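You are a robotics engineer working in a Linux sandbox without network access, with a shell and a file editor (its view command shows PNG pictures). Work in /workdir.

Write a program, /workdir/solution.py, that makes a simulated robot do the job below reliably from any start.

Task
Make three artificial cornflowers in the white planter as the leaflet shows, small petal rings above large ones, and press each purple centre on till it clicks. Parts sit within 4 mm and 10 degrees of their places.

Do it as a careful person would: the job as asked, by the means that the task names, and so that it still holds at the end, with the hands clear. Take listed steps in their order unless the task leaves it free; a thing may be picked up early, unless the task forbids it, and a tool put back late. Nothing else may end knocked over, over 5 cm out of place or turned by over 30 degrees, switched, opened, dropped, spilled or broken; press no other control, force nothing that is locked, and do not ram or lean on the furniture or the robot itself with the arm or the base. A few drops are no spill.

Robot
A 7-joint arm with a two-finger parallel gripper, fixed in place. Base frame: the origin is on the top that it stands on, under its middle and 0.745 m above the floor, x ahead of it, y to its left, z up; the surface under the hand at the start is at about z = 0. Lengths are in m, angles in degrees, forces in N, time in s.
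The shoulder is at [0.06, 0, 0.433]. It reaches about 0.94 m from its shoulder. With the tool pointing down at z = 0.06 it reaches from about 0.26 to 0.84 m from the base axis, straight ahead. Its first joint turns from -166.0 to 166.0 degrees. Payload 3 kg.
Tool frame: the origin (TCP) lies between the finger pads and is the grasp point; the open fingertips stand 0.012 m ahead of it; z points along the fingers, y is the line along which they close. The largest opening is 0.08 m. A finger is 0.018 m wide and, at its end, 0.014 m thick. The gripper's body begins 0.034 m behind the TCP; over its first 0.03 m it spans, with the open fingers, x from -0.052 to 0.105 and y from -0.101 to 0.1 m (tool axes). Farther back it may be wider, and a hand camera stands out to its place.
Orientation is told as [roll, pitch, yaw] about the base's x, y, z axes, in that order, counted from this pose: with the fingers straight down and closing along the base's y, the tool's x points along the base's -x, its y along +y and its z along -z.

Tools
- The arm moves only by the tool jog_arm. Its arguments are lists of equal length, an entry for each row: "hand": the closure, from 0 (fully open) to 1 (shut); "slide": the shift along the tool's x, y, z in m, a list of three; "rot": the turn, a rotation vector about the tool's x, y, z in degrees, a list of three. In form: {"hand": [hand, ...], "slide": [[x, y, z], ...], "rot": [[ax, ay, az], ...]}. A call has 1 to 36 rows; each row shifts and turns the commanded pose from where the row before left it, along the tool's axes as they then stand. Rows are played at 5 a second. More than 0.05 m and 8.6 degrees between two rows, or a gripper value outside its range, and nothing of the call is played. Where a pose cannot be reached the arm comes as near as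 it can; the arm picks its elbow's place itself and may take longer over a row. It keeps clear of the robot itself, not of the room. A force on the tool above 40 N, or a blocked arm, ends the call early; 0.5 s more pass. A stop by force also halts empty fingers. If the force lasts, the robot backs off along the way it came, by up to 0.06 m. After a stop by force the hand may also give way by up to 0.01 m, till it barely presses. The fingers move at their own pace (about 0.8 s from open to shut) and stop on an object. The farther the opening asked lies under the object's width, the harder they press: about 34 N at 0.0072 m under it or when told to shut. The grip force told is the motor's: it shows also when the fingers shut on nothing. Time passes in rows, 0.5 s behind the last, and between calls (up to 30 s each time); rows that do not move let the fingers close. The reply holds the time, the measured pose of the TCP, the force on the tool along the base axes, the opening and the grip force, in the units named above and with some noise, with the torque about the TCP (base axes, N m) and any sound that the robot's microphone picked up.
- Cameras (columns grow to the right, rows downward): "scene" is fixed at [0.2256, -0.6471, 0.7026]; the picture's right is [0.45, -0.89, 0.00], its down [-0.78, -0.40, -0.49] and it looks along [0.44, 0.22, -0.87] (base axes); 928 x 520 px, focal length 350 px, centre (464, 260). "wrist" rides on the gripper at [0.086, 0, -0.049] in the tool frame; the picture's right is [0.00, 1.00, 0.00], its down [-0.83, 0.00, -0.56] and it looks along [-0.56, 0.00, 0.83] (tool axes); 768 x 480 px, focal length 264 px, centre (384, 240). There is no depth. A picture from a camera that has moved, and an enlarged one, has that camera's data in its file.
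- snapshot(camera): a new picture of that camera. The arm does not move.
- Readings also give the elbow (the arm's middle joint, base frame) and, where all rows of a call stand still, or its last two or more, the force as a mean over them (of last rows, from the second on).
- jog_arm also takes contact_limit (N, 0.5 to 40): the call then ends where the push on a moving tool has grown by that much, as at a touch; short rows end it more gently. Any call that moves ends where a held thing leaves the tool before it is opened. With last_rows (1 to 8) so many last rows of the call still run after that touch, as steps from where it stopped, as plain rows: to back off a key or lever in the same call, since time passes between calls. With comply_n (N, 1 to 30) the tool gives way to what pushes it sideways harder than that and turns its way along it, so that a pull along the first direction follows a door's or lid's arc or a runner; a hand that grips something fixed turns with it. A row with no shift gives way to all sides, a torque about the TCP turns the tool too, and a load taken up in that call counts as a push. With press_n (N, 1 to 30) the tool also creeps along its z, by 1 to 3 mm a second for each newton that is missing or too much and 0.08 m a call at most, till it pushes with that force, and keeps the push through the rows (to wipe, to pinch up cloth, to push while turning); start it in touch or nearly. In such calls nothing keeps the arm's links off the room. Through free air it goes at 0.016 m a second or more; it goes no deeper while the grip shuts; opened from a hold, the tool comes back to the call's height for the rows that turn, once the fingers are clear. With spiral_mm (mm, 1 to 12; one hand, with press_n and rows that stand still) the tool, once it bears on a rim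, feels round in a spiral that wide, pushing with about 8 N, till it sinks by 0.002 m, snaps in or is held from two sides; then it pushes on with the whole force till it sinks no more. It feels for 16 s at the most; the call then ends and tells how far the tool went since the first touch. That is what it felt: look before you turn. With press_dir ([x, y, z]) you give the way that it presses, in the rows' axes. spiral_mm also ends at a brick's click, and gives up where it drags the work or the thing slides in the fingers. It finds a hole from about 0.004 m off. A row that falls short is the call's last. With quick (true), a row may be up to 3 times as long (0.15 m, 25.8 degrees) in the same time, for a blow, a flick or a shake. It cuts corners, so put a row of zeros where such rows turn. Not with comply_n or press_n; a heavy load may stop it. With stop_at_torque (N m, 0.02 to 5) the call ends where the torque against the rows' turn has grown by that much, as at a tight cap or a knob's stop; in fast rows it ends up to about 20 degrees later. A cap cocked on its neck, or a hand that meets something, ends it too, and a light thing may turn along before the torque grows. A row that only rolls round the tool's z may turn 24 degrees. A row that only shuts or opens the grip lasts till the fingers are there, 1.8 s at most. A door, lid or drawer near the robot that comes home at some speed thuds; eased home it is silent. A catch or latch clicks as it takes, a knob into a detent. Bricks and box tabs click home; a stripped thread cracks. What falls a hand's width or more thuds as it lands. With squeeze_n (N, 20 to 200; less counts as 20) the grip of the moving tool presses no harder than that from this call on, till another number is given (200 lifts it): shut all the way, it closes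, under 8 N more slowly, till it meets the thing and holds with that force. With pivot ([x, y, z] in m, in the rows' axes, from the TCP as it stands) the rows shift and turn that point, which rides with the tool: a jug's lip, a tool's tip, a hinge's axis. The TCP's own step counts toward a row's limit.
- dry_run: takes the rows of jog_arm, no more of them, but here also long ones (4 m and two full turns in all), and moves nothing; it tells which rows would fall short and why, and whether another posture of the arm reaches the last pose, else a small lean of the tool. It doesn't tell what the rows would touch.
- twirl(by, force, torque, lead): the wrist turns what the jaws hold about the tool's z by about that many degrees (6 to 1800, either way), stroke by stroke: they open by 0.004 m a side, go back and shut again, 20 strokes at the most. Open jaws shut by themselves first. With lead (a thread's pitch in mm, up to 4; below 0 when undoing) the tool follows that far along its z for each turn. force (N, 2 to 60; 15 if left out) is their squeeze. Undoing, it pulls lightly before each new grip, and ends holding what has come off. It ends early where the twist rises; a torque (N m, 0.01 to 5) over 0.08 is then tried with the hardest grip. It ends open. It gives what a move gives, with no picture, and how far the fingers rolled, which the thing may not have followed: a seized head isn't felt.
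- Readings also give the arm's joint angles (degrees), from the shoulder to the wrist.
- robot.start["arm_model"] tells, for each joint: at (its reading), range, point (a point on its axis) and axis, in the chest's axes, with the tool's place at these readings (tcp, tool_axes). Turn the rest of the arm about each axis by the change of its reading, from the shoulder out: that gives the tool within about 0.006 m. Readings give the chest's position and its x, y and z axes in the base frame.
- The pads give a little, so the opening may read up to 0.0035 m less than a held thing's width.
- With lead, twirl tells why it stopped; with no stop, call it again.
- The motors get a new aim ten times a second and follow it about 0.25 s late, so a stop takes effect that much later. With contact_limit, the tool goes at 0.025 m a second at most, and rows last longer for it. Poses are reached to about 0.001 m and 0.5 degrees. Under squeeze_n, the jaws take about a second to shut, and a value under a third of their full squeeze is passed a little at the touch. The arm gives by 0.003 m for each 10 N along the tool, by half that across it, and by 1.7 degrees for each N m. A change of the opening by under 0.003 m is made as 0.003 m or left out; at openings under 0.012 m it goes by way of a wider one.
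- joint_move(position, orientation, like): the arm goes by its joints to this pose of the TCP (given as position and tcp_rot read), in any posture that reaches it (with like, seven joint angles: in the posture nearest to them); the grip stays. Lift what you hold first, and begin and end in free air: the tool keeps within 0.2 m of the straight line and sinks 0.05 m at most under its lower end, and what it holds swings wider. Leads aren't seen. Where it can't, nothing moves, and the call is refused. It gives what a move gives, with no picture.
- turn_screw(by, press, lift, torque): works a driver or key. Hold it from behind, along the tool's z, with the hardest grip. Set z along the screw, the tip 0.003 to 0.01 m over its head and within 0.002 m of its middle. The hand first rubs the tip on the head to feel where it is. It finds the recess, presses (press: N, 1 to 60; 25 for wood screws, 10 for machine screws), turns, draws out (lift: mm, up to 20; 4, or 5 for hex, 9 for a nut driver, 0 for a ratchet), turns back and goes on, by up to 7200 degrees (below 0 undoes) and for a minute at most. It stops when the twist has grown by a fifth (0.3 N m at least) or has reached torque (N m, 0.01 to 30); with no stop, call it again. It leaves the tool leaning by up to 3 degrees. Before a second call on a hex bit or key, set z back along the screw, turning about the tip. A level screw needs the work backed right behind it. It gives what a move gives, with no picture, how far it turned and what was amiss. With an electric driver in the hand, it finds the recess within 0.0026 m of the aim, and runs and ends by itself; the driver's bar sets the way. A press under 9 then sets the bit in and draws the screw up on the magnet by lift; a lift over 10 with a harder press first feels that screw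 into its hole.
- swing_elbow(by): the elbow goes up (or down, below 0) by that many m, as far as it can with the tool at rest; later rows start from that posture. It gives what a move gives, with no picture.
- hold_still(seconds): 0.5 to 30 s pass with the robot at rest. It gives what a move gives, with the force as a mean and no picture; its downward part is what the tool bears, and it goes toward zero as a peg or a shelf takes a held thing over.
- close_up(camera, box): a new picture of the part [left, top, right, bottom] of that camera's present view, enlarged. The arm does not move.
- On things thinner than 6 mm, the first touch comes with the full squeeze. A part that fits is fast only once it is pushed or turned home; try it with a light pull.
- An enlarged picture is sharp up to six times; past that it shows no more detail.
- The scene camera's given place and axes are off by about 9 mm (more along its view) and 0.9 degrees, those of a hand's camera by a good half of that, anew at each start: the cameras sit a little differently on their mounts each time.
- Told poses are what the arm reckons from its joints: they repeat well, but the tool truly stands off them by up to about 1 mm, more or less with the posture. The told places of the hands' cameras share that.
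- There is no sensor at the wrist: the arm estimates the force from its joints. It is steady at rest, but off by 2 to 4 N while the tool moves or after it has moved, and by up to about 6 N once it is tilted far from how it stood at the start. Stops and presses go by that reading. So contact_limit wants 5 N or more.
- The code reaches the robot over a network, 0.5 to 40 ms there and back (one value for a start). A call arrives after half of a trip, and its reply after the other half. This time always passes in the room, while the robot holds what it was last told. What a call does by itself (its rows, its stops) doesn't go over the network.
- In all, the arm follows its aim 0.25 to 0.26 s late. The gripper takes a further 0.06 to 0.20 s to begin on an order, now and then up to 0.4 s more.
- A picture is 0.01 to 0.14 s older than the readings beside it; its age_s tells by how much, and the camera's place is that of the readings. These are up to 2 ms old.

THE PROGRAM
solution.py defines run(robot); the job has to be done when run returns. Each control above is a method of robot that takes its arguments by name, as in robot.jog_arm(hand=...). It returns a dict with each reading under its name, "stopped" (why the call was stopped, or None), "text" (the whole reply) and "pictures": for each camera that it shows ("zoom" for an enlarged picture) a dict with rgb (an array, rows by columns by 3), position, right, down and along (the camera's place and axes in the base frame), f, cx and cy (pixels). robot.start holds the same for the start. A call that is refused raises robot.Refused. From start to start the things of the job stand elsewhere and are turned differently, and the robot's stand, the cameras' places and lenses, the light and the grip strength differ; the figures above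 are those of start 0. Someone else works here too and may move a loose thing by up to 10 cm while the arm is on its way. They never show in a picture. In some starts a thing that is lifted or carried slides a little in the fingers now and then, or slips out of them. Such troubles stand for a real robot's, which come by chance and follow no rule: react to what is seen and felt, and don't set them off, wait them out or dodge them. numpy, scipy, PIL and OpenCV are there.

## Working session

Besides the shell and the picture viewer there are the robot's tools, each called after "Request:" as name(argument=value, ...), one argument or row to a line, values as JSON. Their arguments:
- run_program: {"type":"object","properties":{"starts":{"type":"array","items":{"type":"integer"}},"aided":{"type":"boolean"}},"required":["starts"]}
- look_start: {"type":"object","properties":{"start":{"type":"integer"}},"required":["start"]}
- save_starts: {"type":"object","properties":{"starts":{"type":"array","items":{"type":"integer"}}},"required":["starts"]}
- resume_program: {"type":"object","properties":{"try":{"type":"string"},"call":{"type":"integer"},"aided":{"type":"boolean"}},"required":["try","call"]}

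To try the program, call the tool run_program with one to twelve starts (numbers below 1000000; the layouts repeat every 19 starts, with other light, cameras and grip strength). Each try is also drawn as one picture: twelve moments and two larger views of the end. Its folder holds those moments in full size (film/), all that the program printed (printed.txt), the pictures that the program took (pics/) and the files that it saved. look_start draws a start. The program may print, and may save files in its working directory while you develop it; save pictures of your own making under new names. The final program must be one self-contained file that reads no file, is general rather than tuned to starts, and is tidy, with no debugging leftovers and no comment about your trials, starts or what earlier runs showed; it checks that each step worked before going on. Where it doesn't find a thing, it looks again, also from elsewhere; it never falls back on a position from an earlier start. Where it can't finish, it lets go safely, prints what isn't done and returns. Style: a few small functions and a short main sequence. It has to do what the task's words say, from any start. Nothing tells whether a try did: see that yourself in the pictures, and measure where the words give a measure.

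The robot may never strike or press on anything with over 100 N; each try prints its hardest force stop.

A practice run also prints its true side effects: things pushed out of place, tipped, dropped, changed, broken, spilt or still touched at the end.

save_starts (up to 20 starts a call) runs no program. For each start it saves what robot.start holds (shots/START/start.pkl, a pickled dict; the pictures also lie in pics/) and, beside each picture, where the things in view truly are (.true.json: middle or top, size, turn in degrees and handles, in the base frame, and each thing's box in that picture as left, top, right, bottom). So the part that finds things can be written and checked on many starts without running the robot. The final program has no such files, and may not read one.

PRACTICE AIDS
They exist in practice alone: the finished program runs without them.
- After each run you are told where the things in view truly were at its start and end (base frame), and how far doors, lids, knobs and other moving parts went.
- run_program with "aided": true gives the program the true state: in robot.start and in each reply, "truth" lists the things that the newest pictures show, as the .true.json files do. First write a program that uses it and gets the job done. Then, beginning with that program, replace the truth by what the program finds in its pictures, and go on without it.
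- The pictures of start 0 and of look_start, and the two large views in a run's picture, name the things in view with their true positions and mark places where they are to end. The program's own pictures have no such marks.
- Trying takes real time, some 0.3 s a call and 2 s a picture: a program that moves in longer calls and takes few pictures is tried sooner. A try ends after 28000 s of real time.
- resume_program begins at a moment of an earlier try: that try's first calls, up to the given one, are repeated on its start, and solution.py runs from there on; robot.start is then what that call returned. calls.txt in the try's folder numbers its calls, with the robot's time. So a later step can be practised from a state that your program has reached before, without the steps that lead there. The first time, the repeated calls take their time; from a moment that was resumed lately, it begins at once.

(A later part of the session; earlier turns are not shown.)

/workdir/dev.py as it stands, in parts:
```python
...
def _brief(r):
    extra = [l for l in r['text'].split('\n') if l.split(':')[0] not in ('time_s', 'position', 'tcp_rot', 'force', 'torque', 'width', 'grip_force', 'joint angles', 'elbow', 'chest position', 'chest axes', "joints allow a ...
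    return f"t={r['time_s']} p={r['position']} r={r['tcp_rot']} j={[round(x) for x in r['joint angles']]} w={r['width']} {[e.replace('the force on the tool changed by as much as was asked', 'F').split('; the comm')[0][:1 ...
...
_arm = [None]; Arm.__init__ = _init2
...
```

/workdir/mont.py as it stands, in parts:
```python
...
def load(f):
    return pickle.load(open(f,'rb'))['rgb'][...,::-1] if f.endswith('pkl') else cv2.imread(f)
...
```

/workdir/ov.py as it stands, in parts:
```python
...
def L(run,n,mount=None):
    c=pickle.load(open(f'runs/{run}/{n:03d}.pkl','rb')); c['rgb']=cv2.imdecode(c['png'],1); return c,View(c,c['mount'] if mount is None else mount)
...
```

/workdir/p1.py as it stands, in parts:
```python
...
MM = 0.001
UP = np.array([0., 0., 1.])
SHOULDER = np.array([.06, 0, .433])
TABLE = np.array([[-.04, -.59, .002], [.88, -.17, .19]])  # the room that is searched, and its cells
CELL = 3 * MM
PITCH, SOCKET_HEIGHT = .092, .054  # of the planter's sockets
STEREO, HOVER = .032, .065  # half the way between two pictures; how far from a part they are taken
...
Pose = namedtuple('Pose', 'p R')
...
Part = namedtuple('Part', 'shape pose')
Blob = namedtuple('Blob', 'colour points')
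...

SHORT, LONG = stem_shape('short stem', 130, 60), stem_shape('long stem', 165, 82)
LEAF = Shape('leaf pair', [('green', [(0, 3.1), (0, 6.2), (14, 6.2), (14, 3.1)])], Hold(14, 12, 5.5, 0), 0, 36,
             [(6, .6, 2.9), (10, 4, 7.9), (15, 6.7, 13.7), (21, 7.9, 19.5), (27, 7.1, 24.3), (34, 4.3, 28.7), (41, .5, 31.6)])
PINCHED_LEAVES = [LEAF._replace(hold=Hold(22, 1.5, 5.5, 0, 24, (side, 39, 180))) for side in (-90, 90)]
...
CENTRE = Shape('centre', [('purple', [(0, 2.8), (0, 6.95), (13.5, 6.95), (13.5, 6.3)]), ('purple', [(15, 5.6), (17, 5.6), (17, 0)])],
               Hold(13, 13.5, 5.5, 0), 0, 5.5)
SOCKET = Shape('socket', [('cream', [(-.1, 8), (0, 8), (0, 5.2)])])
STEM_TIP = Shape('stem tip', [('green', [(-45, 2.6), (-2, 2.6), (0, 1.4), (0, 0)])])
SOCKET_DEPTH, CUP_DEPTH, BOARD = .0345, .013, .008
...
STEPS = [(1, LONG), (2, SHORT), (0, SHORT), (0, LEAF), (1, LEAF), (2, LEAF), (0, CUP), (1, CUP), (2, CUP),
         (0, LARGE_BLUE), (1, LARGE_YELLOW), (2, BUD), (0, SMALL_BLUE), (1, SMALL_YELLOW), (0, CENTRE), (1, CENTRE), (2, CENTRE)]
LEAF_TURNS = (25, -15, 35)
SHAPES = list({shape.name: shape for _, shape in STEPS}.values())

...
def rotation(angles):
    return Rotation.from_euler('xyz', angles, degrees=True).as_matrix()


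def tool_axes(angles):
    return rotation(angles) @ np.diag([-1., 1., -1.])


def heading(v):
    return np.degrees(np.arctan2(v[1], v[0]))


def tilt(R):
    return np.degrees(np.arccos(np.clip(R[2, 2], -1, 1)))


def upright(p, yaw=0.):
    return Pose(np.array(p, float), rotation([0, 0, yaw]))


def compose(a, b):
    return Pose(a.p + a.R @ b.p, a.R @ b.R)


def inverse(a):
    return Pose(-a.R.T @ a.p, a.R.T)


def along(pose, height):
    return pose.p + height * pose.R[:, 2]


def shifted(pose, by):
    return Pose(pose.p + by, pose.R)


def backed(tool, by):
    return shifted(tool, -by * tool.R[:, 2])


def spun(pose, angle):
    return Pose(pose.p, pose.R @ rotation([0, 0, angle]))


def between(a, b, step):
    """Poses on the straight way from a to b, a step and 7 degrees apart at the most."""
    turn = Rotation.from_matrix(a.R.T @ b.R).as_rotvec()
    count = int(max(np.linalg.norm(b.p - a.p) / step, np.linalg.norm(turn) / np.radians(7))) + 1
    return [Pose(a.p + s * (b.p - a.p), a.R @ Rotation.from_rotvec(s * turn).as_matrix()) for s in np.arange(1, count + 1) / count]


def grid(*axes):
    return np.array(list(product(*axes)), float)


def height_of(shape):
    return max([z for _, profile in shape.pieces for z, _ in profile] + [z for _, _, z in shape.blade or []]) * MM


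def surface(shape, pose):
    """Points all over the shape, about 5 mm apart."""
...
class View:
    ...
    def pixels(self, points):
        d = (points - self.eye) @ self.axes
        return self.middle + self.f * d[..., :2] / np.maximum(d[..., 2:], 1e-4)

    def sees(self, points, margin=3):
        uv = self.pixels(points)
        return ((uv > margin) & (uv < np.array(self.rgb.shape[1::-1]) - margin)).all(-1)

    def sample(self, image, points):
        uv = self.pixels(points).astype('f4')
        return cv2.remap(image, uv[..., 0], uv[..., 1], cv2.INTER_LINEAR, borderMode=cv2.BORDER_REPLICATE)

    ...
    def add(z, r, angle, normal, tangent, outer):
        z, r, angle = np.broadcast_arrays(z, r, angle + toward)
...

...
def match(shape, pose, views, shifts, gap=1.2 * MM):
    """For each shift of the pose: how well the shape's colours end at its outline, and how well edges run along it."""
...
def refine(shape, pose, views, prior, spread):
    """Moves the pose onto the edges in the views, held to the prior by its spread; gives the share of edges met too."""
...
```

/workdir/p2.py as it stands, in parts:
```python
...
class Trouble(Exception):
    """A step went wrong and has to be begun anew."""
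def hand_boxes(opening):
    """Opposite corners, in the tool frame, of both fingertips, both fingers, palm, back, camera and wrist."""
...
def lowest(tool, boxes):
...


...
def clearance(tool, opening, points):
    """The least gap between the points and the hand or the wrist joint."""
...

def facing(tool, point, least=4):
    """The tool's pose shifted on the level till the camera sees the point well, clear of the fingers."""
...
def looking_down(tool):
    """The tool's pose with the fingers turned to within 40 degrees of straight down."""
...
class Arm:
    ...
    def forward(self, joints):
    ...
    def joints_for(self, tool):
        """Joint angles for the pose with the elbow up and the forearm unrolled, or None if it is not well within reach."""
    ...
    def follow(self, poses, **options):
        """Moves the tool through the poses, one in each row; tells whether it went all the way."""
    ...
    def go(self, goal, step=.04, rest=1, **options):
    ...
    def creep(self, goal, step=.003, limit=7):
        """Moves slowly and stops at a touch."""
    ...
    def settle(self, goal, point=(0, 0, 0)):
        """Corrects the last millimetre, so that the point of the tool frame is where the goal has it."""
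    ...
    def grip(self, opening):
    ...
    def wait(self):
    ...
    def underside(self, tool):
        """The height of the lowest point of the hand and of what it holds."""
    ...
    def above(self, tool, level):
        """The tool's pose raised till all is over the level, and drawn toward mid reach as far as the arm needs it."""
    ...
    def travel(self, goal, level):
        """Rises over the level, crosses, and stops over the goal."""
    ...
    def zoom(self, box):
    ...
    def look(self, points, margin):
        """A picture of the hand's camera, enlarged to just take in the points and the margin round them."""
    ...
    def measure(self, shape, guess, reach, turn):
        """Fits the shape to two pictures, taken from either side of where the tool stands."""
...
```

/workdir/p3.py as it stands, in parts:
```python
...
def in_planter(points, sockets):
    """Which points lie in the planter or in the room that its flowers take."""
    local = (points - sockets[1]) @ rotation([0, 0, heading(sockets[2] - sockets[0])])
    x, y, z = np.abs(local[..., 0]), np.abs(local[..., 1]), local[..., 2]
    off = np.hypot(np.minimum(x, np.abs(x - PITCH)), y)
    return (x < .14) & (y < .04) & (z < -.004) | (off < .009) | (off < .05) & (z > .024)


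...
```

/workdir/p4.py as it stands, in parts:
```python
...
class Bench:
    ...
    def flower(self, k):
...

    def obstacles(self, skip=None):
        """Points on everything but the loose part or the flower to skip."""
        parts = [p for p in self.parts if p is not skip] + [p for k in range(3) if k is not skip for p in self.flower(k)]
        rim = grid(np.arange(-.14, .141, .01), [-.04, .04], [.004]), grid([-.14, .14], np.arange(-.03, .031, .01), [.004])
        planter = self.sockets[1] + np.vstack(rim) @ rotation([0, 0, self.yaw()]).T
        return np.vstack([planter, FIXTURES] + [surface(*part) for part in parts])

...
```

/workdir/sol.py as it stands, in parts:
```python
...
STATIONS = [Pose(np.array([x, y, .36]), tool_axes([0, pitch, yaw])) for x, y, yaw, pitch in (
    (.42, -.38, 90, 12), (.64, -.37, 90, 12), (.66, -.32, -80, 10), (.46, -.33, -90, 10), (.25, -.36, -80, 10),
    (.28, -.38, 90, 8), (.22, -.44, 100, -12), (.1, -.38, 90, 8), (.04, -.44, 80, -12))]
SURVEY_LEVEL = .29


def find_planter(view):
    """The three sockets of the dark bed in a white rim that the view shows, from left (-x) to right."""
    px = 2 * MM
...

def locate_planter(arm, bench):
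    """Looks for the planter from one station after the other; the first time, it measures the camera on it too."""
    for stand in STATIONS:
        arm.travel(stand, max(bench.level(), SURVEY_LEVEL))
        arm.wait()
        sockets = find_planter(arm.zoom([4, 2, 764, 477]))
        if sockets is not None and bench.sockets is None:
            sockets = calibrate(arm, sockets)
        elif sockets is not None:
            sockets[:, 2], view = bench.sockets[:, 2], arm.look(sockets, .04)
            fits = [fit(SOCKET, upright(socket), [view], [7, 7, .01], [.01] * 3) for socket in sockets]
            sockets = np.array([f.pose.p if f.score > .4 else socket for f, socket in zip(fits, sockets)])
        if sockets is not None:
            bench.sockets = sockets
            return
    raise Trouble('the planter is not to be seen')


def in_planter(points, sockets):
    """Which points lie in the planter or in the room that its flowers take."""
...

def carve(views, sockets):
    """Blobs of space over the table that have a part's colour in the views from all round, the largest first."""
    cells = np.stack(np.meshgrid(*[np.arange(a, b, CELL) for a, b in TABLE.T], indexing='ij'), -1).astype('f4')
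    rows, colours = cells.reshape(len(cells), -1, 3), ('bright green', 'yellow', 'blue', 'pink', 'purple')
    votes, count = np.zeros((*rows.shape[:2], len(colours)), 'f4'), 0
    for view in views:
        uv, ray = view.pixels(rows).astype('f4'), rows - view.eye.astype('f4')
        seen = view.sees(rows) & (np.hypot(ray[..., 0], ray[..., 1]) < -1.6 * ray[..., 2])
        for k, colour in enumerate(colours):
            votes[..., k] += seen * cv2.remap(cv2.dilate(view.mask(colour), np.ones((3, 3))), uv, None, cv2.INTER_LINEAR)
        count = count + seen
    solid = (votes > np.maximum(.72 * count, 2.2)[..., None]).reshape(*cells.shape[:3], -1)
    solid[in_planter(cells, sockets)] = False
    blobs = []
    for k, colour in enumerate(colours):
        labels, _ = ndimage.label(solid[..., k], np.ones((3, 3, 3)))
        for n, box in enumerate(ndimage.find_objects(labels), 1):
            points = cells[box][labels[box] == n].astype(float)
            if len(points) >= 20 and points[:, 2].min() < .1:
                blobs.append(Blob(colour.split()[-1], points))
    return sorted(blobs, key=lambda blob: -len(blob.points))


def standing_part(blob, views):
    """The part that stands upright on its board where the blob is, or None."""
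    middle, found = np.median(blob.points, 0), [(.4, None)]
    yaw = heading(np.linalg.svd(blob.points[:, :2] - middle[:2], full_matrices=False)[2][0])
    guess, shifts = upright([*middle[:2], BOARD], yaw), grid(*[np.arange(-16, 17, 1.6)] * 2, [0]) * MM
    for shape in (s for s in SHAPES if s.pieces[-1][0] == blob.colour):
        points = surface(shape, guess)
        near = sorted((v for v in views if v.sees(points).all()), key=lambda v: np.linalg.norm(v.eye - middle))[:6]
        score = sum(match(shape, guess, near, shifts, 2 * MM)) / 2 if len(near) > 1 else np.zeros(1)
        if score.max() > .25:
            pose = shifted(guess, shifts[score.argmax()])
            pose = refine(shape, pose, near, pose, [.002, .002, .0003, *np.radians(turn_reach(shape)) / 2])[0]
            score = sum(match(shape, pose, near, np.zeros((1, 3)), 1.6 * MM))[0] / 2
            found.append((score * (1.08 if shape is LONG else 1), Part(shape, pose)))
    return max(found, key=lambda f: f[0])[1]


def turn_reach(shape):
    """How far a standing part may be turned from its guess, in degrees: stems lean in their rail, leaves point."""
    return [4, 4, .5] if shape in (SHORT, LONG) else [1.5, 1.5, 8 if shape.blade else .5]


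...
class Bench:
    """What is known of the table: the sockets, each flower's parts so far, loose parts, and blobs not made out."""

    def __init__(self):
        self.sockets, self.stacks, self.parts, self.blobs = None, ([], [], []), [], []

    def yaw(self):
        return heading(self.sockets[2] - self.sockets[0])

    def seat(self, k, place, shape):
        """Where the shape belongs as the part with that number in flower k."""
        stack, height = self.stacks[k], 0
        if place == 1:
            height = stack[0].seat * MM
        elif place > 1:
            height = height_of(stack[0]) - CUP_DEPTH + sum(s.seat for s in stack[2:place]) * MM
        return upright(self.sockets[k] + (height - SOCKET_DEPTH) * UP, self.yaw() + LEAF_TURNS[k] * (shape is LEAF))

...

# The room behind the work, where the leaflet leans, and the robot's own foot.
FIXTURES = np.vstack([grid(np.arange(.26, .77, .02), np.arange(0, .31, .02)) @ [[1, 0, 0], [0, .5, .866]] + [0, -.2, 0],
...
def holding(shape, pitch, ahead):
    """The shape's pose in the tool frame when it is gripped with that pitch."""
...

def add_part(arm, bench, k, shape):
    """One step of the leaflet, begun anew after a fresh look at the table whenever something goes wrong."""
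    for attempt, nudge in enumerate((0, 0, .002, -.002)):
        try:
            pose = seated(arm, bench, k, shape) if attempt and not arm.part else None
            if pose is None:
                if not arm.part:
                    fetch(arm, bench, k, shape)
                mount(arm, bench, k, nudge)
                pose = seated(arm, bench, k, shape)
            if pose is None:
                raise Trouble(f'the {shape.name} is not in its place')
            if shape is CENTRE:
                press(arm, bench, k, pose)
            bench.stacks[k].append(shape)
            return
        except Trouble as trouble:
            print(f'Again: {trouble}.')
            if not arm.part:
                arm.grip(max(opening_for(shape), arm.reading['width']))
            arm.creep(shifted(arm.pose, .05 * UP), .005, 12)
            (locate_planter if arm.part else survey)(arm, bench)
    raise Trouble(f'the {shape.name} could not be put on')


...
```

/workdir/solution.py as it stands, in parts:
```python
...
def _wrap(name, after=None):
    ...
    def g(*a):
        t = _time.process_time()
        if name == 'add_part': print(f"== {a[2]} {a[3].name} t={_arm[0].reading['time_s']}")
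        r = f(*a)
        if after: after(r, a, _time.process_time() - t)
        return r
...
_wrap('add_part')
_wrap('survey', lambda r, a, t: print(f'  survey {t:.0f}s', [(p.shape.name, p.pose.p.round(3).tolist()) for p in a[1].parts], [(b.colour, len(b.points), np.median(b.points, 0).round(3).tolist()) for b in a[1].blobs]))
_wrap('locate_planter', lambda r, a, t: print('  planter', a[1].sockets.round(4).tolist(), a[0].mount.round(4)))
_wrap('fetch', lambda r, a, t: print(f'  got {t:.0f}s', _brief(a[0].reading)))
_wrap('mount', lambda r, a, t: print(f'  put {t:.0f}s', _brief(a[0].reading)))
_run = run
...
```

```bash
cd /workdir && python3 - <<'E'
s=open('p3.py').read(); i=s.index("def carve(")
s=s[:i]+'''def carve(views, sockets):
    """For each colour of the parts: all cells over the table that have it in the views from all round."""
    colours, layers = ('bright green', 'yellow', 'blue', 'pink', 'purple'), []
    masks = [np.dstack([cv2.dilate(255 * view.mask(c), np.ones((3, 3))) for c in colours]).astype('u1') for view in views]
    floor = np.stack(np.meshgrid(*[np.arange(a, b, CELL) for a, b in TABLE.T[:2]], [0.]), -1)[:, :, 0]
    for z in np.arange(*TABLE[:, 2], CELL):
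        cells, votes, count = floor + z * UP, 0, 0
        for view, mask in zip(views, masks):
            ray = cells - view.eye
            seen = (view.sees(cells) & (np.hypot(ray[..., 0], ray[..., 1]) < -1.6 * ray[..., 2]))[..., None]
            votes, count = votes + seen * view.sample(mask, cells) / 255, count + seen
        solid = (votes > np.maximum(.72 * count, 2.2)) & ~in_planter(cells, sockets)[..., None]
        layers.append([cells[solid[..., k]] for k in range(len(colours))])
    return [Blob(colour.split()[-1], np.vstack(points)) for colour, points in zip(colours, zip(*layers))]


def blobs_in(carved, parts):
    """The connected blobs that stand on something and are none of the parts, the largest first."""
    known, blobs = cKDTree(np.vstack([SHOULDER] + [surface(*part) for part in parts])), []
    for colour, points in carved:
        points = points[known.query(points)[0] > .008]
        index = tuple(np.round((points - TABLE[0]) / CELL).astype(int).T)
        solid = np.zeros((np.ptp(TABLE, axis=0) / CELL + 2).astype(int), bool)
        solid[index] = True
        labels = ndimage.label(solid, np.ones((3, 3, 3)))[0][index]
        blobs += [Blob(colour, points[labels == n]) for n in np.flatnonzero(np.bincount(labels) >= 15)]
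    return sorted((blob for blob in blobs if blob.points[:, 2].min() < .1), key=lambda blob: -len(blob.points))


def turn_reach(shape):
    """How far a standing part may be turned from its guess, in degrees: stems lean in their rail, leaves point."""
    return [4, 4, .5] if shape in (SHORT, LONG) else [1.5, 1.5, 8 if shape.blade else .5]


def likeness(shape, pose, views, shifts=np.zeros((1, 3)), gap=1.6 * MM):
    """How well the shape, shifted in each way, matches the nearest views that show all of it; and those views."""
    points = surface(shape, pose)
    near = sorted((v for v in views if v.sees(points).all()), key=lambda v: np.linalg.norm(v.eye - pose.p))[:6]
    return sum(match(shape, pose, near, shifts, gap)) / 2 if len(near) > 1 else np.zeros(1), near


def standing_part(blob, views):
    """The part that stands upright on its board where the blob is, or None."""
    middle, found = np.median(blob.points, 0), [(.4, None)]
    yaw = heading(np.linalg.svd(blob.points[:, :2] - middle[:2], full_matrices=False)[2][0])
    guess, shifts = upright([*middle[:2], BOARD], yaw), grid(*[np.arange(-16, 17, 1.6)] * 2, [0]) * MM
    for shape in (s for s in SHAPES if s.pieces[-1][0] == blob.colour):
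        score, near = likeness(shape, guess, views, shifts, 2 * MM)
        if score.max() > .25:
            pose = shifted(guess, shifts[score.argmax()])
            pose = refine(shape, pose, near, pose, [.002, .002, .0003, *np.radians(turn_reach(shape)) / 2])[0]
            found.append((likeness(shape, pose, near)[0][0] * (1.08 if shape is LONG else 1), Part(shape, pose)))
    return max(found, key=lambda f: f[0])[1]


def ways_to_lie(shape, blob):
    """The orientations that the shape may have in the blob; long shapes lie along it."""
    long = np.linalg.svd(blob.points - blob.points.mean(0), full_matrices=False)[2][0]
    slope, yaw = np.degrees(np.arccos(long[2])), heading(long)
    if shape.blade:
        return rotation(grid(range(0, 360, 15), [slope - 90], [yaw - 8, yaw, yaw + 8]))
    if shape in (SHORT, LONG):
        return rotation([[0, slope + flip, yaw + turn] for flip in (0, 180) for turn in (-2, 0, 2)])
    return rotation([[0, lean, turn] for lean in range(0, 181, 15)
                     for turn in np.linspace(0, 360, int(24 * np.sin(np.radians(lean))) + 1, endpoint=False)])


def lying_fit(shape, blob, views):
    """The shape's best fit to the blob's views in any orientation."""
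    middle, tries = np.median(blob.points, 0), []
    shifts = grid(*[np.arange(-9, 10, 3)] * 2, np.arange(-3, 4) * max(3, 70 * height_of(shape))) * MM
    for R in ways_to_lie(shape, blob):
        guess = Pose(middle - R @ surface(shape, upright([0, 0, 0])).mean(0), R)
        score = match(shape, guess, views, shifts @ R.T, 2.5 * MM)[0]
        tries.append((score.max(), shifted(guess, R @ shifts[score.argmax()])))
    reach, turn = [3, 3, max(3, 70 * height_of(shape))], [20, 20, 20 if shape.blade else .5]
    fits = [fit(shape, pose, views, reach, turn) for _, pose in sorted(tries, key=lambda t: -t[0])[:10]]
    return fit(shape, max(fits, key=lambda f: f.score).pose, views, reach, turn)


def close_views(arm, bench, points):
    """Enlarged pictures of the points from all sides that the arm reaches."""
    middle, level, views = np.median(points, 0), bench.level(), []
    for yaw in (150, 90, 30, -30, -90, -150):
        stand = facing(Pose(middle * [1, 1, 0] + (level + .02) * UP, tool_axes([0, 0, yaw])), middle, 26)
        if arm.joints_for(stand) is not None and clearance(stand, .08, FIXTURES) > .01:
            arm.travel(stand, level)
            arm.wait()
            views.append(arm.look(points, .02))
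    return views


def lying_part(arm, bench, shape, blobs):
    """Looks closely at the blobs that might be the shape, and gives the part or None."""
    size = np.linalg.norm(np.ptp(surface(shape, upright([0, 0, 0])), axis=0))
    blobs = [b for b in blobs if b.colour == shape.pieces[-1][0] and .3 < np.linalg.norm(np.ptp(b.points, axis=0)) / size < 2.2]
    for blob in blobs[:4]:
        views = close_views(arm, bench, blob.points)
        found = lying_fit(shape, blob, views) if len(views) > 1 else None
        if found and found.score > .4:
            axis = found.pose.R[:, 2]
            return Part(shape, found.pose if shape.blade else Pose(found.pose.p, rotation([0, tilt(found.pose.R), heading(axis)])))


def survey(arm, bench):
    """Finds all loose parts anew: first those on the boards, then any that are still missing."""
    views = []
    for stand in STATIONS:
        arm.travel(stand, max(bench.level(), SURVEY_LEVEL))
        arm.wait()
        views += [arm.zoom([0, 40, 416, 300]), arm.zoom([352, 40, 768, 300])]
    carved = carve(views, bench.sockets)
    bench.parts = [part for part in bench.parts if on_board(part.pose) and likeness(*part, views)[0][0] > .4]
    for blob in blobs_in(carved, bench.parts):
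        if all(np.linalg.norm(surface(*part) - np.median(blob.points, 0), axis=1).min() > .016 for part in bench.parts):
            bench.parts += filter(None, [standing_part(blob, views)])
    for shape in bench.missing():
        bench.parts += filter(None, [lying_part(arm, bench, shape, blobs_in(carved, bench.parts))])
'''
s=s.replace("SURVEY_LEVEL = .29\n","""SURVEY_LEVEL = .29
# The room behind the work, where the leaflet leans, and the robot's own foot.
FIXTURES = np.vstack([grid(np.arange(.26, .77, .02), np.arange(0, .31, .02)) @ [[1, 0, 0], [0, .5, .866]] + [0, -.2, 0],
                      [(.11 * np.cos(t), .11 * np.sin(t), z) for t, z in grid(np.arange(0, 6.3, .2), np.arange(0, .4, .03))]])
""").replace("def turn_reach(","""def on_board(pose):
    return tilt(pose.R) < 8 and abs(pose.p[2] - BOARD) < .004


def turn_reach(""")
open('p3.py','w').write(s)

s=open('p4.py').read(); i=s.index("# The room behind the work")
head=s[:i].replace("loose parts, and blobs not made out.","and the loose parts.").replace("self.sockets, self.stacks, self.parts, self.blobs = None, ([], [], []), [], []","self.sockets, self.stacks, self.parts = None, ([], [], []), []").replace("(shape is LEAF))","bool(shape.blade))")
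head=head.replace("    def seat(self",'''    def missing(self):
        """The shapes that are neither mounted nor known to lie anywhere."""
        known = [shape for stack in self.stacks for shape in stack] + [part.shape for part in self.parts]
        return [shape for shape in SHAPES for _ in range([s for _, s in STEPS].count(shape) - known.count(shape))]

    def seat(self''')
open('p4.py','w').write(head+'''def holding(hold, pitch, ahead):
    """A part's pose in the tool frame when it is gripped with that pitch."""
    axes = rotation(hold.turn) @ tool_axes([0, pitch, 0])
    return inverse(Pose(np.array([hold.out, 0, hold.height]) * MM - ahead * axes[:, 2], axes))


def opening_for(shape):
    return min(shape.hold.width + (30 if shape.hold.width > 20 else 18), 80) * MM


def best_spin(arm, pose, held, spins, opening, obstacles, sweep, ground=0):
    """(cost, pose spun about its axis) for which the hand has most room at the poses of its sweep and reaches them."""
    options, near = [(np.inf, None)], obstacles[np.linalg.norm(obstacles - pose.p, axis=1) < .36]
    for spin in spins:
        tools = sweep(compose(spun(pose, spin), inverse(held)))
        room = min(clearance(tool, opening, near) for tool in tools) if lowest(tools[0], hand_boxes(opening)) > ground else 0
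        joints = [arm.joints_for(tool) for tool in tools[:2]] if room > .002 else [None]
        if all(q is not None for q in joints):
            strain = abs(joints[0][6] + 45) / 300 + abs(joints[0][4]) / 60 + max(55 - joints[0][3], 0) / 10
            options.append((max(.018 - room, 0) / .005 + strain, spun(pose, spin)))
    return min(options, key=lambda option: option[0])


def spins_of(shape):
    return range(0, 360, 180 if shape.blade else 15)


def plan_hold(arm, bench, k, shape, pose, held):
    """(cost, spun pose) for holding the shape at that pose on flower k, coming from above and leaving backward."""
    return best_spin(arm, pose, held, spins_of(shape), opening_for(shape), bench.obstacles(k),
                     lambda tool: [tool, shifted(tool, .07 * UP), backed(tool, .03)])


def plan_mount(arm, bench, k, shape, held):
    last = Pose(bench.post(k).pose.p - shape.depth * MM * UP, bench.seat(k, len(bench.stacks[k]), shape).R)
    return plan_hold(arm, bench, k, shape, last, held)


def grips(part):
    """(cost, shape with its hold, pose in the hand) for the ways to grip a part as it stands or lies, the best first."""
    shape, lean, ways = part.shape, tilt(part.pose.R), []
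    if lean < 8:
        ways = [(abs(more) / 4, shape, shape.hold.pitch + more) for more in (0, 8, -8, 16, 24, 32, 40)]
    elif shape.blade:
        ways = [(abs(pitch) / 8, pinched, pitch) for pinched in PINCHED_LEAVES for pitch in range(-45, 46, 15)]
    else:
        ways = [(abs(less) / 10 + abs(lean - less) / 20, shape, lean - less) for less in range(-20, 51, 10)]
    for cost, shape, pitch in sorted(ways, key=lambda way: way[0]):
        for ahead in np.linspace(shape.hold.ahead, 9.7, 1 if on_board(part.pose) else 7):
            yield cost + (ahead - shape.hold.ahead) / 3, shape, holding(shape.hold, pitch, ahead * MM)


def plan_fetch(arm, bench, k, part):
    """The shape with its hold, its spun pose and its pose in the hand, for which both taking and mounting it go well."""
    def sweep(tool):
        return [tool] + [shifted(backed(tool, HOVER), side * STEREO * tool.R[:, 1]) for side in (-1, 1)]
    obstacles, best = bench.obstacles(part), (np.inf, None)
    ground = .001 if on_board(part.pose) else surface(*part)[:, 2].min() + .0003
    for cost, shape, held in grips(part):
        if cost < best[0]:
            more, pose = best_spin(arm, part.pose, held, spins_of(shape), opening_for(shape), obstacles, sweep, ground)
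            if cost + more < best[0]:
                best = min(best, (cost + more + plan_mount(arm, bench, k, shape, held)[0], shape, pose, held), key=lambda b: b[0])
    if best[1] is None:
        raise Trouble(f'there is no room to take the {part.shape.name}')
    return best[1:]


def low_way(arm, bench, goal):
    """Poses that bring the held part to the goal, turning as the joints would and rising no sooner than needed."""
    start, obstacles, way = arm.pose, bench.obstacles(), []
    points, tree, end = surface(arm.part, arm.held), cKDTree(obstacles), arm.joints_for(goal)
    if end is None:
        raise Trouble('a pose is out of reach')

    def clear(tool):
        near = min(clearance(tool, arm.reading['width'], obstacles), tree.query(tool.p + points @ tool.R.T)[0].min())
        return near > .02 and arm.underside(tool) > .035
    for share, joints in zip(np.linspace(0, 1, 16), np.linspace(arm.reading['joint angles'], end, 16)):
        tool = Pose(start.p + share * (goal.p - start.p), arm.forward(joints).R)
        tool = shifted(tool, (bench.level() - arm.underside(tool)) * UP)
        while tool.p[2] > start.p[2] and clear(shifted(tool, -.01 * UP)):
            tool = shifted(tool, -.01 * UP)
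        way.append(tool)
    heights = np.maximum.accumulate([max(tool.p[2], start.p[2]) for tool in way])[1:]
    way = [start] + [Pose(np.r_[tool.p[:2], z], tool.R) for tool, z in zip(way, heights)] + [goal]
    return [pose for a, b in zip(way, way[1:]) for pose in between(a, b, .016)]


# ---------------------------------------------------------------- the job

def approach(arm, goal):
    if not arm.creep(goal, .02, 10):
        raise Trouble('the hand met something on its way')


def close_on(arm, shape, tool):
    """Brings the open fingers round a part, feeling for what is in their way, and shuts them."""
    approach(arm, backed(tool, .03))
    arm.settle(backed(tool, .03))
    if arm.creep(backed(tool, .004)) and arm.creep(tool, .001):
        arm.settle(tool)
    else:
        arm.go(backed(arm.pose, .001))
    if np.linalg.norm(arm.pose.p - tool.p) > .005:
        raise Trouble(f'the fingers met something at the {shape.name}')
    arm.grip(0)
    if abs(arm.reading['width'] - shape.hold.width * MM) > min(.0045, .6 * shape.hold.width * MM):
        raise Trouble(f'the {shape.name} is not gripped well')


def let_go(arm, shape):
    arm.part = None
    arm.grip(opening_for(shape) - .006)
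    arm.wait()
    arm.creep(backed(arm.pose, .025), .005, 12)


def fetch(arm, bench, k, shape):
    """Takes a part of that shape, a fallen one before any other."""
    parts = [part for part in bench.parts if part.shape is shape]
    if not parts:
        raise Trouble(f'no {shape.name} is to be seen')
    part = min(parts, key=lambda p: on_board(p.pose) + np.linalg.norm(p.pose.p - SHOULDER))
    shape, guess, held = plan_fetch(arm, bench, k, part)
    hover = backed(compose(guess, inverse(held)), HOVER)
    arm.grip(opening_for(shape))
    arm.travel(hover, bench.level())
    approach(arm, hover)
    found = arm.measure(shape, guess, *(([10, 10, 2], turn_reach(shape)) if on_board(guess) else ([5] * 3, [4, 4, 4 if shape.blade else .5])))
    if found.score < .4:
        raise Trouble(f'the {shape.name} is not where it was')
    close_on(arm, shape, compose(found.pose, inverse(held)))
    bench.parts = [p for p in bench.parts if p is not part]
    x, _, z = compose(inverse(arm.pose), found.pose).p
    arm.part, arm.held = shape, Pose(np.array([x, held.p[1], z]), held.R)
    if not arm.creep(shifted(arm.pose, .03 * (found.pose.R[:, 2] if on_board(guess) else UP)), .004, 10):
        raise Trouble(f'the {shape.name} does not come off')


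def check_hold(arm):
    """Measures where the part sits in the fingers now, for it may have slid."""
    arm.wait()
    guess, hold = compose(arm.pose, arm.held), arm.part.hold
    view = arm.look(surface(arm.part, guess), .018)
    room = ([4, 2, 9], [5, 8, .5]) if hold.width > 20 else ([3] * 3, [4] * 3) if hold.out else ([1.4, 1, 21], [2, 4, .5])
    found = fit(arm.part, guess, [view], *room)
    if found.score > .3:
        arm.held = compose(inverse(arm.pose), found.pose)


def mount(arm, bench, k, nudge):
    """Threads the held part onto its post, or into its socket, stands the flower straight, and lets go."""
    shape, post, last = arm.part, bench.post(k), plan_mount(arm, bench, k, arm.part, arm.held)[1]
    if last is None:
        raise Trouble(f'there is no room to mount the {shape.name}')

    def tool_at(foot):
        return compose(Pose(foot, last.R), inverse(arm.held))
    lookout = facing(arm.above(looking_down(tool_at(post.pose.p + .035 * UP)), bench.level()), post.pose.p)
    arm.follow(low_way(arm, bench, lookout))
    arm.travel(lookout, bench.level())
    check_hold(arm)
    found = arm.measure(*post, [12, 12, 3], [.1] * 3 if post.shape is SOCKET else [3, 3, .5])
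    if found.score < .4 or np.linalg.norm(found.pose.p - post.pose.p) > .011:
        raise Trouble('the flower is not where it was')
    tip = found.pose.p + last.R @ nudge
    arm.travel(tool_at(tip), bench.level())
    approach(arm, tool_at(tip + .012 * UP))
    check_hold(arm)
    arm.creep(tool_at(tip + .003 * UP))
    arm.settle(tool_at(tip + .003 * UP), arm.held.p)
    arm.creep(tool_at(tip - shape.depth * MM * UP), .0015, 6)
    check_hold(arm)
    foot = compose(arm.pose, arm.held).p
    if not .55 * shape.depth * MM < tip[2] - foot[2] < (SOCKET_DEPTH + .002 if post.shape is SOCKET else 1):
        raise Trouble(f'the {shape.name} did not go on')
    if post.shape is not SOCKET:
        arm.creep(shifted(arm.pose, (post.pose.p - foot) * [1, 1, 0] + .0003 * UP), .0015)
    let_go(arm, shape)


def seated(arm, bench, k, shape, place):
    """Looks from above whether the shape sits in that place of flower k; gives its pose or None."""
    seat = bench.seat(k, place, shape)
    if not place:
        shape, seat = STEM_TIP, upright(along(seat, height_of(shape)))
    level = max(bench.level(), seat.p[2] + height_of(shape) + .03)
    near = np.linalg.norm(arm.pose.p[:2] - seat.p[:2]) < .03 and tilt(arm.pose.R) > 140
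    arm.travel(facing(arm.above(Pose(seat.p, arm.pose.R if near else tool_axes([0, 0, bench.yaw() + 90])), level), seat.p), level)
    found = arm.measure(shape, seat, [9, 9, 6], [4, 4, 20 if shape.blade else .5])
    if found.score > .38 and abs(found.pose.p[2] - seat.p[2]) < .0035:
        return found.pose


def press(arm, bench, k, centre):
    """Presses the centre with the shut fingertips, harder each time, till it clicks."""
    top = along(centre, height_of(CENTRE))
    held = Pose(np.array([0, 0, .012]), tool_axes([0, 0, 0]))
    tool = compose(plan_hold(arm, bench, k, CENTRE, upright(top), held)[1], inverse(held))
    arm.grip(0)
    arm.travel(tool, max(bench.level(), top[2] + .03))
    approach(arm, shifted(tool, .005 * UP))
    arm.clicked = False
    for limit in (10, 15, 20, 26, 32):
        arm.settle(shifted(tool, .002 * UP))
        arm.creep(shifted(tool, -.014 * UP), .001, limit)
        arm.go(shifted(arm.pose, (tool.p[2] + .002 - arm.pose.p[2]) * UP), .002)
        if arm.clicked:
            return
    raise Trouble('the centre does not click')


def withdraw(arm):
    """Takes the hand up out of whatever it was doing."""
    if not arm.part:
        arm.grip(min(arm.reading['width'] + .02, .08))
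    arm.creep(shifted(arm.pose, .05 * UP), .005, 12)


def add_part(arm, bench, k, shape):
    """One step of the leaflet, begun anew after a fresh look whenever something goes wrong."""
    place = len(bench.stacks[k])
    for attempt, nudge in enumerate(NUDGES):
        try:
            if attempt:
                withdraw(arm)
                locate_planter(arm, bench)
            pose = attempt and not arm.part and seated(arm, bench, k, shape, place)
            if not pose and not arm.part:
                if attempt:
                    survey(arm, bench)
                fetch(arm, bench, k, shape)
            if not pose:
                mount(arm, bench, k, nudge)
                pose = seated(arm, bench, k, shape, place)
            if not pose:
                raise Trouble(f'the {shape.name} is not in its place')
            if shape is CENTRE:
                press(arm, bench, k, pose)
            bench.stacks[k].append(shape)
            return
        except Trouble as trouble:
            print(f'Trouble: {trouble}.')
    raise Trouble(f'the {shape.name} could not be put on')


def straighten(arm, bench, k):
    """Stands flower k upright by its centre, for stem and cup have play."""
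    place, held = len(bench.stacks[k]) - 1, holding(CENTRE.hold, 0, CENTRE.hold.ahead * MM)
    for _ in range(4):
        pose = seated(arm, bench, k, CENTRE, place)
        if not pose:
            raise Trouble('a centre is not in its place')
        off = (bench.sockets[k] - along(pose, .008)) * [1, 1, 0]
        if np.linalg.norm(off) < .0018:
            return
        tool = compose(plan_hold(arm, bench, k, CENTRE, upright(along(pose, .013) - .013 * UP), held)[1], inverse(held))
        arm.grip(opening_for(CENTRE) - .006)
        arm.travel(tool, bench.level())
        close_on(arm, CENTRE, tool)
        arm.creep(Pose(np.r_[bench.sockets[k][:2], tool.p[2]] , tool.R), .001)
        let_go(arm, CENTRE)
    raise Trouble('a flower does not stand straight')


def run(robot):
    arm, bench = Arm(robot), Bench()
    try:
        locate_planter(arm, bench)
        survey(arm, bench)
        for k, shape in STEPS:
            add_part(arm, bench, k, shape)
        for k in range(3):
            straighten(arm, bench, k)
    except Trouble as trouble:
        print(f'Not finished: {trouble}.')
    arm.travel(STATIONS[0], SURVEY_LEVEL)
''')
s=open('p1.py').read()
s=s.replace("SHAPES = list(","NUDGES = np.array([(0, 0, 0), (0, 0, 0), (1.5, 0, 0), (-1.5, 0, 0), (0, 1.5, 0), (0, -1.5, 0)]) * MM  # of the aim, try by try\nSHAPES = list(")
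open('p1.py','w').write(s)
E
cat > dev2.py <<'E'
import time as _time
def _wrap(name, after=None):
    f = globals()[name]
    def g(*a):
        t = _time.process_time()
        if name == 'add_part': print(f"== {a[2]} {a[3].name} t={_arm[0].reading['time_s']}"); _step[0] += 1
        r = f(*a)
        if after: after(r, a, _time.process_time() - t)
        return r
    globals()[name] = g
_step = [-1]
def _true(name):
    key = {'short stem': 'short', 'long stem': 'long', 'centre': 'centre', 'cup': 'cup'}.get(name, name.replace(' ring', ''))
    return [(t['centre'], t['tilt']) for t in _truth[0] or [] if key in t['name']]
def _lf(r, a, t):
    _pk.dump(dict(shape=a[0].name, blob=tuple(a[1]), n=[v.n for v in a[2]]), open('lying.pk', 'ab'))
    print(f'  lying {t:.0f}s {a[0].name} {len(a[1].points)} {[v.n for v in a[2]]} mid={along(r.pose, height_of(a[0]) / 2).round(4)} tilt={tilt(r.pose.R):.0f} s={r.score:.2f} true', _true(a[0].name))
_lying_fit = lying_fit
def lying_fit(*a):
    global fit
    keep, fit = fit, _fit
    try: return _lying_fit(*a)
    finally: fit = keep
_wrap('lying_fit', _lf)
_wrap('add_part')
_wrap('survey', lambda r, a, t: print(f'  survey {t:.0f}s', len(a[1].parts), 'missing', [s.name for s in a[1].missing()], [(p.shape.name, p.pose.p.round(3).tolist()) for p in a[1].parts if not on_board(p.pose)]))
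_wrap('locate_planter', lambda r, a, t: print('  planter', a[1].sockets.round(4).tolist(), a[0].mount.round(4)))
_wrap('fetch', lambda r, a, t: print(f'  got {t:.0f}s', _brief(a[0].reading)))
_wrap('mount', lambda r, a, t: print(f'  put {t:.0f}s', _brief(a[0].reading)))
_wrap('straighten', lambda r, a, t: print(f'  straight', a[2]))
_run = run
def run(robot):
    try: _run(robot)
    finally:
        import resource
        _arm[0].zoom([150, 40, 618, 332]); print('mem', resource.getrusage(0).ru_maxrss // 1000); print(' ' * 1500)
E
cat > dev3.py <<'E'
import random as _rd
_low_way = low_way; _done = set(); _follow = Arm.follow; _drop = [False]
def low_way(arm, bench, goal):
    way = _low_way(arm, bench, goal)
    seed = int(abs(arm.robot.start['pictures']['wrist']['rgb'].sum()))
    group = DROPS[seed % len(DROPS)]
    if _step[0] in group and _step[0] not in _done:
        _done.add(_step[0]); r = _rd.Random(seed + _step[0])
        arm.follow(way[:max(1, int(len(way) * r.uniform(0, DROP_SHARE)))])
        print('  DEV drop at', _brief(arm.reading)); arm.part = None; arm.grip(min(arm.reading['width'] + .025, .08))
        raise Trouble('dev drop')
    return way
E
cat > mk.sh <<'E'
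cat p1.py p2.py p3.py p4.py > sol.py; cat sol.py dev.py dev2.py > solution.py
if [ -n "$1" ]; then echo "DROPS, DROP_SHARE = $1" >> solution.py; cat dev3.py >> solution.py; fi
python3 -c "import solution" && wc -l sol.py
E
bash mk.sh
cat > t14.py <<'E'
from ov import *
import time,resource
class R: start=pickle.load(open('shots/0/start.pkl','rb'))
arm=Arm(R); r='015_start26'; b=Bench(); b.sockets=np.array([[0.3406, -0.3234, 0.0538], [0.4329, -0.3251, 0.0541], [0.5252, -0.3268, 0.0542]])
V=[L(r,n)[1] for n in range(9,27)]; t0=time.time()
carved=carve(V,b.sockets); print(time.time()-t0)
for blob in blobs_in(carved,[]):
    if all(np.linalg.norm(surface(*part) - np.median(blob.points, 0), axis=1).min() > .016 for part in b.parts):
        b.parts += filter(None, [standing_part(blob, V)])
print(time.time()-t0,len(b.parts),b.missing(),[(x.colour,len(x.points),np.median(x.points,0).round(3).tolist()) for x in blobs_in(carved,b.parts)],resource.getrusage(0).ru_maxrss)
pickle.dump((b.sockets,[(p.shape.name,tuple(p.pose)) for p in b.parts]),open('bench26.pk','wb'))
E
python3 t14.py
```

```text
1021 sol.py
6.2739245891571045
14.473832845687866 17 [] [('yellow', 3080, [0.86, -0.248, 0.098]), ('yellow', 620, [0.647, -0.26, 0.035]), ('blue', 616, [0.752, -0.257, 0.035]), ('green', 505, [0.086, -0.293, 0.029]), ('blue', 297, [0.785, -0.242, 0.005]), ('yellow', 268, [0.671, -0.242, 0.005]), ('green', 183, [0.125, -0.344, 0.014]), ('green', 168, [0.182, -0.284, 0.017]), ('yellow', 140, [0.773, -0.341, 0.032]), ('pink', 119, [0.695, -0.362, 0.044]), ('pink', 105, [0.722, -0.362, 0.011]), ('green', 96, [0.137, -0.347, 0.038]), ('yellow', 73, [0.8, -0.338, 0.005]), ('green', 58, [0.23, -0.287, 0.017]), ('blue', 29, [0.62, -0.341, 0.038]), ('green', 27, [0.176, -0.341, 0.02]), ('green', 26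, [0.227, -0.293, 0.038]), ('green', 18, [0.173, -0.344, 0.035]), ('blue', 15, [0.638, -0.326, 0.008])] 289828
```

```bash
cd /workdir && python3 - <<'E'
s=open('p3.py').read(); i=s.index("def carve("); j=s.index("def on_board(")
s=s[:i]+'''def unhidden(view, things):
    """255 at the view's pixels that none of the things, each a set of points, covers; else 0."""
    free = np.full(view.rgb.shape[:2], 255, 'u1')
    for points in things:
        if view.sees(points, -200).all():
            cv2.fillConvexPoly(free, cv2.convexHull(view.pixels(points).astype('i4')), 0)
    return cv2.erode(free, np.ones((5, 5)))


def carve(views, bench):
    """Blobs of space that have a part's colour in the views from all round and are no known part, the largest first."""
    colours, known = ('bright green', 'yellow', 'blue', 'pink', 'purple'), [surface(*part) for part in bench.known()]
    planter = np.vstack([bench.rim(), bench.rim() * [1, 1, 0]])
    maps = [np.dstack([cv2.dilate(255 * view.mask(c), np.ones((3, 3))) for c in colours]
                      + [unhidden(view, known), unhidden(view, known + [planter])]).astype('u1') for view in views]
    floor = np.stack(np.meshgrid(*[np.arange(a, b, CELL) for a, b in TABLE.T[:2]], [0.]), -1)[:, :, 0]
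    heights, solid, blobs = np.arange(*TABLE[:, 2], CELL), [], []
    for z in heights:
        cells, votes, count = floor + z * UP, 0, 0
        for view, layers in zip(views, maps):
            ray, shown = cells - view.eye, view.sample(layers, cells)
            seen = view.sees(cells) & (np.hypot(ray[..., 0], ray[..., 1]) < -1.6 * ray[..., 2]) & (shown[..., -1 if z < BED else -2] > 0)
            votes, count = votes + seen[..., None] * shown[..., :-2] / 255, count + seen[..., None]
        solid.append((votes > np.maximum(.72 * count, 2.2)) & ~in_planter(cells, bench.sockets)[..., None])
    for k, colour in enumerate(colours):
        labels, _ = ndimage.label(np.array(solid)[..., k], np.ones((3, 3, 3)))
        for layer, row, column in ndimage.value_indices(labels, ignore_value=0).values():
            if len(layer) >= 15 and heights[layer.min()] < .1:
                blobs.append(Blob(colour.split()[-1], floor[row, column] + heights[layer, None] * UP))
    return sorted(blobs, key=lambda blob: -len(blob.points))


'''+s[j:]
i=s.index("    carved = carve(views")
s=s[:i]+'''    bench.parts = [part for part in bench.parts if on_board(part.pose) and likeness(*part, views)[0][0] > .4]
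    for blob in carve(views, bench):
        if all(np.linalg.norm(surface(*part) - np.median(blob.points, 0), axis=1).min() > .016 for part in bench.parts):
            bench.parts += filter(None, [standing_part(blob, views)])
    for shape in bench.missing():
        bench.parts += filter(None, [lying_part(arm, bench, shape, carve(views, bench))])
'''
s=s.replace('''    return (x < .14) & (y < .04) & (z < -.004) | (off < .009) | (off < .05) & (z > .024)''','''    return (x < .14) & (y < .04) & (points[..., 2] < BED) | (off < .009) | (off < .05) & (z > .024)''')
open('p3.py','w').write(s)
s=open('p1.py').read()
s=s.replace("PITCH, SOCKET_HEIGHT = .092, .054  # of the planter's sockets","PITCH, SOCKET_HEIGHT, BED = .092, .054, .049  # the planter's sockets, and the height of its bed")
open('p1.py','w').write(s)
s=open('p4.py').read(); i=s.index("    def obstacles("); j=s.index("def holding(")
s=s[:i]+'''    def known(self, skip=None):
        """All parts but the loose one or the flower to skip."""
        return [p for p in self.parts if p is not skip] + [p for k in range(3) if k is not skip for p in self.flower(k)]

    def rim(self):
        sides = grid(np.arange(-.14, .141, .01), [-.04, .04], [.004]), grid([-.14, .14], np.arange(-.03, .031, .01), [.004])
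        return self.sockets[1] + np.vstack(sides) @ rotation([0, 0, self.yaw()]).T

    def obstacles(self, skip=None):
        walls = [self.rim() * [1, 1, share] for share in (.2, .4, .6, .8, 1)]
        return np.vstack([FIXTURES] + walls + [surface(*part) for part in self.known(skip)])

    def level(self):
        """A height that clears all parts."""
        return max([.1] + [along(pose, height_of(shape))[2] for shape, pose in self.known()]) + .035


'''+s[j:]
s=s.replace('''        known = [shape for stack in self.stacks for shape in stack] + [part.shape for part in self.parts]
''','''        known = [part.shape for part in self.known()]
''')
open('p4.py','w').write(s)
s=open('t14.py').read().replace("carved=carve(V,b.sockets); print(time.time()-t0)","").replace("blobs_in(carved,[])","carve(V,b)").replace("blobs_in(carved,b.parts)","carve(V,b)")
open('t14.py','w').write(s)
E
bash mk.sh; python3 t14.py
cat > t15.py <<'E'
from ov import *
import time
class R: start=pickle.load(open('shots/0/start.pkl','rb'))
arm=Arm(R); b=Bench(); b.sockets,P=pickle.load(open('bench26.pk','rb')); S={s.name:s for s in SHAPES}
b.parts=[Part(S[n],Pose(*p)) for n,p in P]
def E(R): return Rotation.from_matrix(R@np.diag([-1.,1,-1])).as_euler('xyz',degrees=True).round()
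rs=np.random.RandomState(1)
T={'stem':92,'leaf':85,'cup':97,'large':26,'small':48,'pink':57,'centre':90}
for k,sh in STEPS:
    part=min([p for p in b.parts if p.shape is sh],key=lambda p: np.linalg.norm(p.pose.p - SHOULDER)); b.parts=[p for p in b.parts if p is not part]
    lean=[v for n,v in T.items() if n in sh.name][0]
    for rep in range(2):
        t0=time.time(); yaw=rs.uniform(0,360)
        Rr=rotation([lean,0,yaw]) if sh.blade else rotation([0,lean,yaw])
        p=Pose(np.r_[rs.uniform(.15,.7),rs.uniform(-.52,-.46),0],Rr); p=shifted(p,-surface(sh,p)[:,2].min()*UP); p=shifted(p,(p.p-along(p,height_of(sh)/2))*[1,1,0])
        try:
            s2,g,held=plan_fetch(arm,b,k,Part(sh,p)); tool=compose(g,inverse(held))
            c,last=plan_mount(arm,b,k,s2,held); t2=compose(last,inverse(held))
            look=facing(arm.above(looking_down(shifted(t2,.05*UP)),b.level()),b.post(k).pose.p)
            print(k,sh.name[:10],'pick tilt',round(180-tilt(tool.R)),'ahead',round((held.p+held.R@np.array([s2.hold.out,0,s2.hold.height])*MM)[2]*1000,1),'| mount',round(180-tilt(t2.R)),round(heading(t2.R[:,2])),arm.joints_for(t2).round(),round(c,1),arm.joints_for(look) is not None,round(time.time()-t0,1))
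        except Trouble as t: print(k,t,round(time.time()-t0,1))
    b.stacks[k].append(sh)
E
python3 t15.py
```

```text
1027 sol.py
12.8342604637146 17 [] [('yellow', 3080, [0.86, -0.248, 0.098])] 349692
1 long stem pick tilt 0 ahead 9.7 | mount 92 179 [-25.  75.  -2.  59. -34. 132. -26.] 0.8 True 0.4
1 long stem pick tilt 0 ahead 9.7 | mount 92 179 [-25.  75.  -2.  59. -34. 132. -26.] 0.8 True 0.4
2 there is no room to take the short stem 0.1
2 short stem pick tilt 0 ahead 9.7 | mount 92 74 [-59.  76.   5.  65.  55. 113.  34.] 3.5 True 0.3
0 short stem pick tilt 0 ahead 9.7 | mount 92 89 [-67.  68.   2.  80.  29. 120.  17.] 2.9 True 0.3
0 short stem pick tilt 0 ahead 9.7 | mount 92 89 [-67.  68.   2.  80.  29. 120.  17.] 2.9 True 0.3
0 leaf pair pick tilt 5 ahead 6.9 | mount 90 114 [-58.  69.   1.  72.  10. 128. -44.] 0.5 True 0.4
0 leaf pair pick tilt 5 ahead 6.9 | mount 90 114 [-58.  69.   1.  72.  10. 128. -44.] 0.5 True 0.2
1 leaf pair pick tilt 5 ahead 6.9 | mount 90 74 [-63.  61.   3.  84.  49. 112.  79.] 1.2 True 0.2
1 there is no room to take the leaf pair 0.1
2 there is no room to take the leaf pair 0.3
2 there is no room to take the leaf pair 0.5
0 cup pick tilt 0 ahead 6.5 | mount 97 89 [-67.  62.   2.  84.  32. 126.  18.] 0.7 True 0.6
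0 there is no room to take the cup 0.3
1 cup pick tilt 0 ahead 4.8 | mount 97 104 [-56.  72.   2.  58.  34. 141.  27.] 0.8 True 0.4
1 cup pick tilt 0 ahead 4.8 | mount 97 104 [-56.  72.   2.  58.  34. 141.  27.] 0.8 True 0.6
2 cup pick tilt 10 ahead 6.5 | mount 87 89 [-55.  74.   4.  56.  46. 123.  37.] 1.0 True 1.2
2 cup pick tilt 0 ahead 4.9 | mount 97 89 [-56.  84.   5.  45.  53. 132.  43.] 2.2 True 1.2
0 large blue pick tilt 0 ahead 3.5 | mount 26 -46 [ -51.   17.    0.  162.   -5.  -25. -180.] 0.5 True 0.8
0 large blue pick tilt 0 ahead 3.5 | mount 26 -46 [ -51.   17.    0.  162.   -5.  -25. -180.] 0.5 True 1.5
1 large yell pick tilt 7 ahead 5.6 | mount 26 134 [-42.  24.   0. 117.   2.  65.   3.] 0.2 True 0.9
1 large yell pick tilt 0 ahead 3.5 | mount 26 134 [-42.  24.   0. 117.   2.  65.   3.] 0.2 True 0.5
2 pink bud r pick tilt 10 ahead 3.5 | mount 47 149 [-34.  54.  -0.  73.  -2. 101.  -3.] 0.2 True 0.9
2 pink bud r pick tilt 13 ahead 5.6 | mount 57 164 [-29.  63.  -1.  59. -12. 114. -13.] 0.3 True 0.6
0 small blue pick tilt 0 ahead 3.5 | mount 48 59 [-65.  22.   2. 132.  43.  65.  25.] 1.0 True 0.9
0 small blue pick tilt 11 ahead 8.7 | mount 48 59 [-65.  22.   2. 131.  43.  65.  25.] 0.9 True 1.3
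1 small yell pick tilt 0 ahead 3.5 | mount 48 134 [-42.  37.   0.  96.   3.  94.   3.] 0.2 True 0.6
1 small yell pick tilt 0 ahead 3.5 | mount 48 134 [-42.  37.   0.  96.   3.  94.   3.] 0.2 True 0.6
0 centre pick tilt 0 ahead 5.5 | mount 90 74 [-71.  50.   2. 101.  40. 112.  19.] 0.9 True 1.1
0 centre pick tilt 20 ahead 8.3 | mount 70 74 [-69.  37.   2. 112.  36.  94.  19.] 0.8 True 0.8
1 there is no room to take the centre 0.5
1 centre pick tilt 0 ahead 5.5 | mount 90 104 [-55.  64.   2.  66.  31. 134.  24.] 0.7 True 0.7
2 centre pick tilt 0 ahead 5.5 | mount 90 89 [-55.  73.   4.  56.  48. 126.  38.] 1.6 True 1.7
2 centre pick tilt 0 ahead 5.5 | mount 90 89 [-55.  73.   4.  56.  48. 126.  38.] 1.6 True 1.5
```

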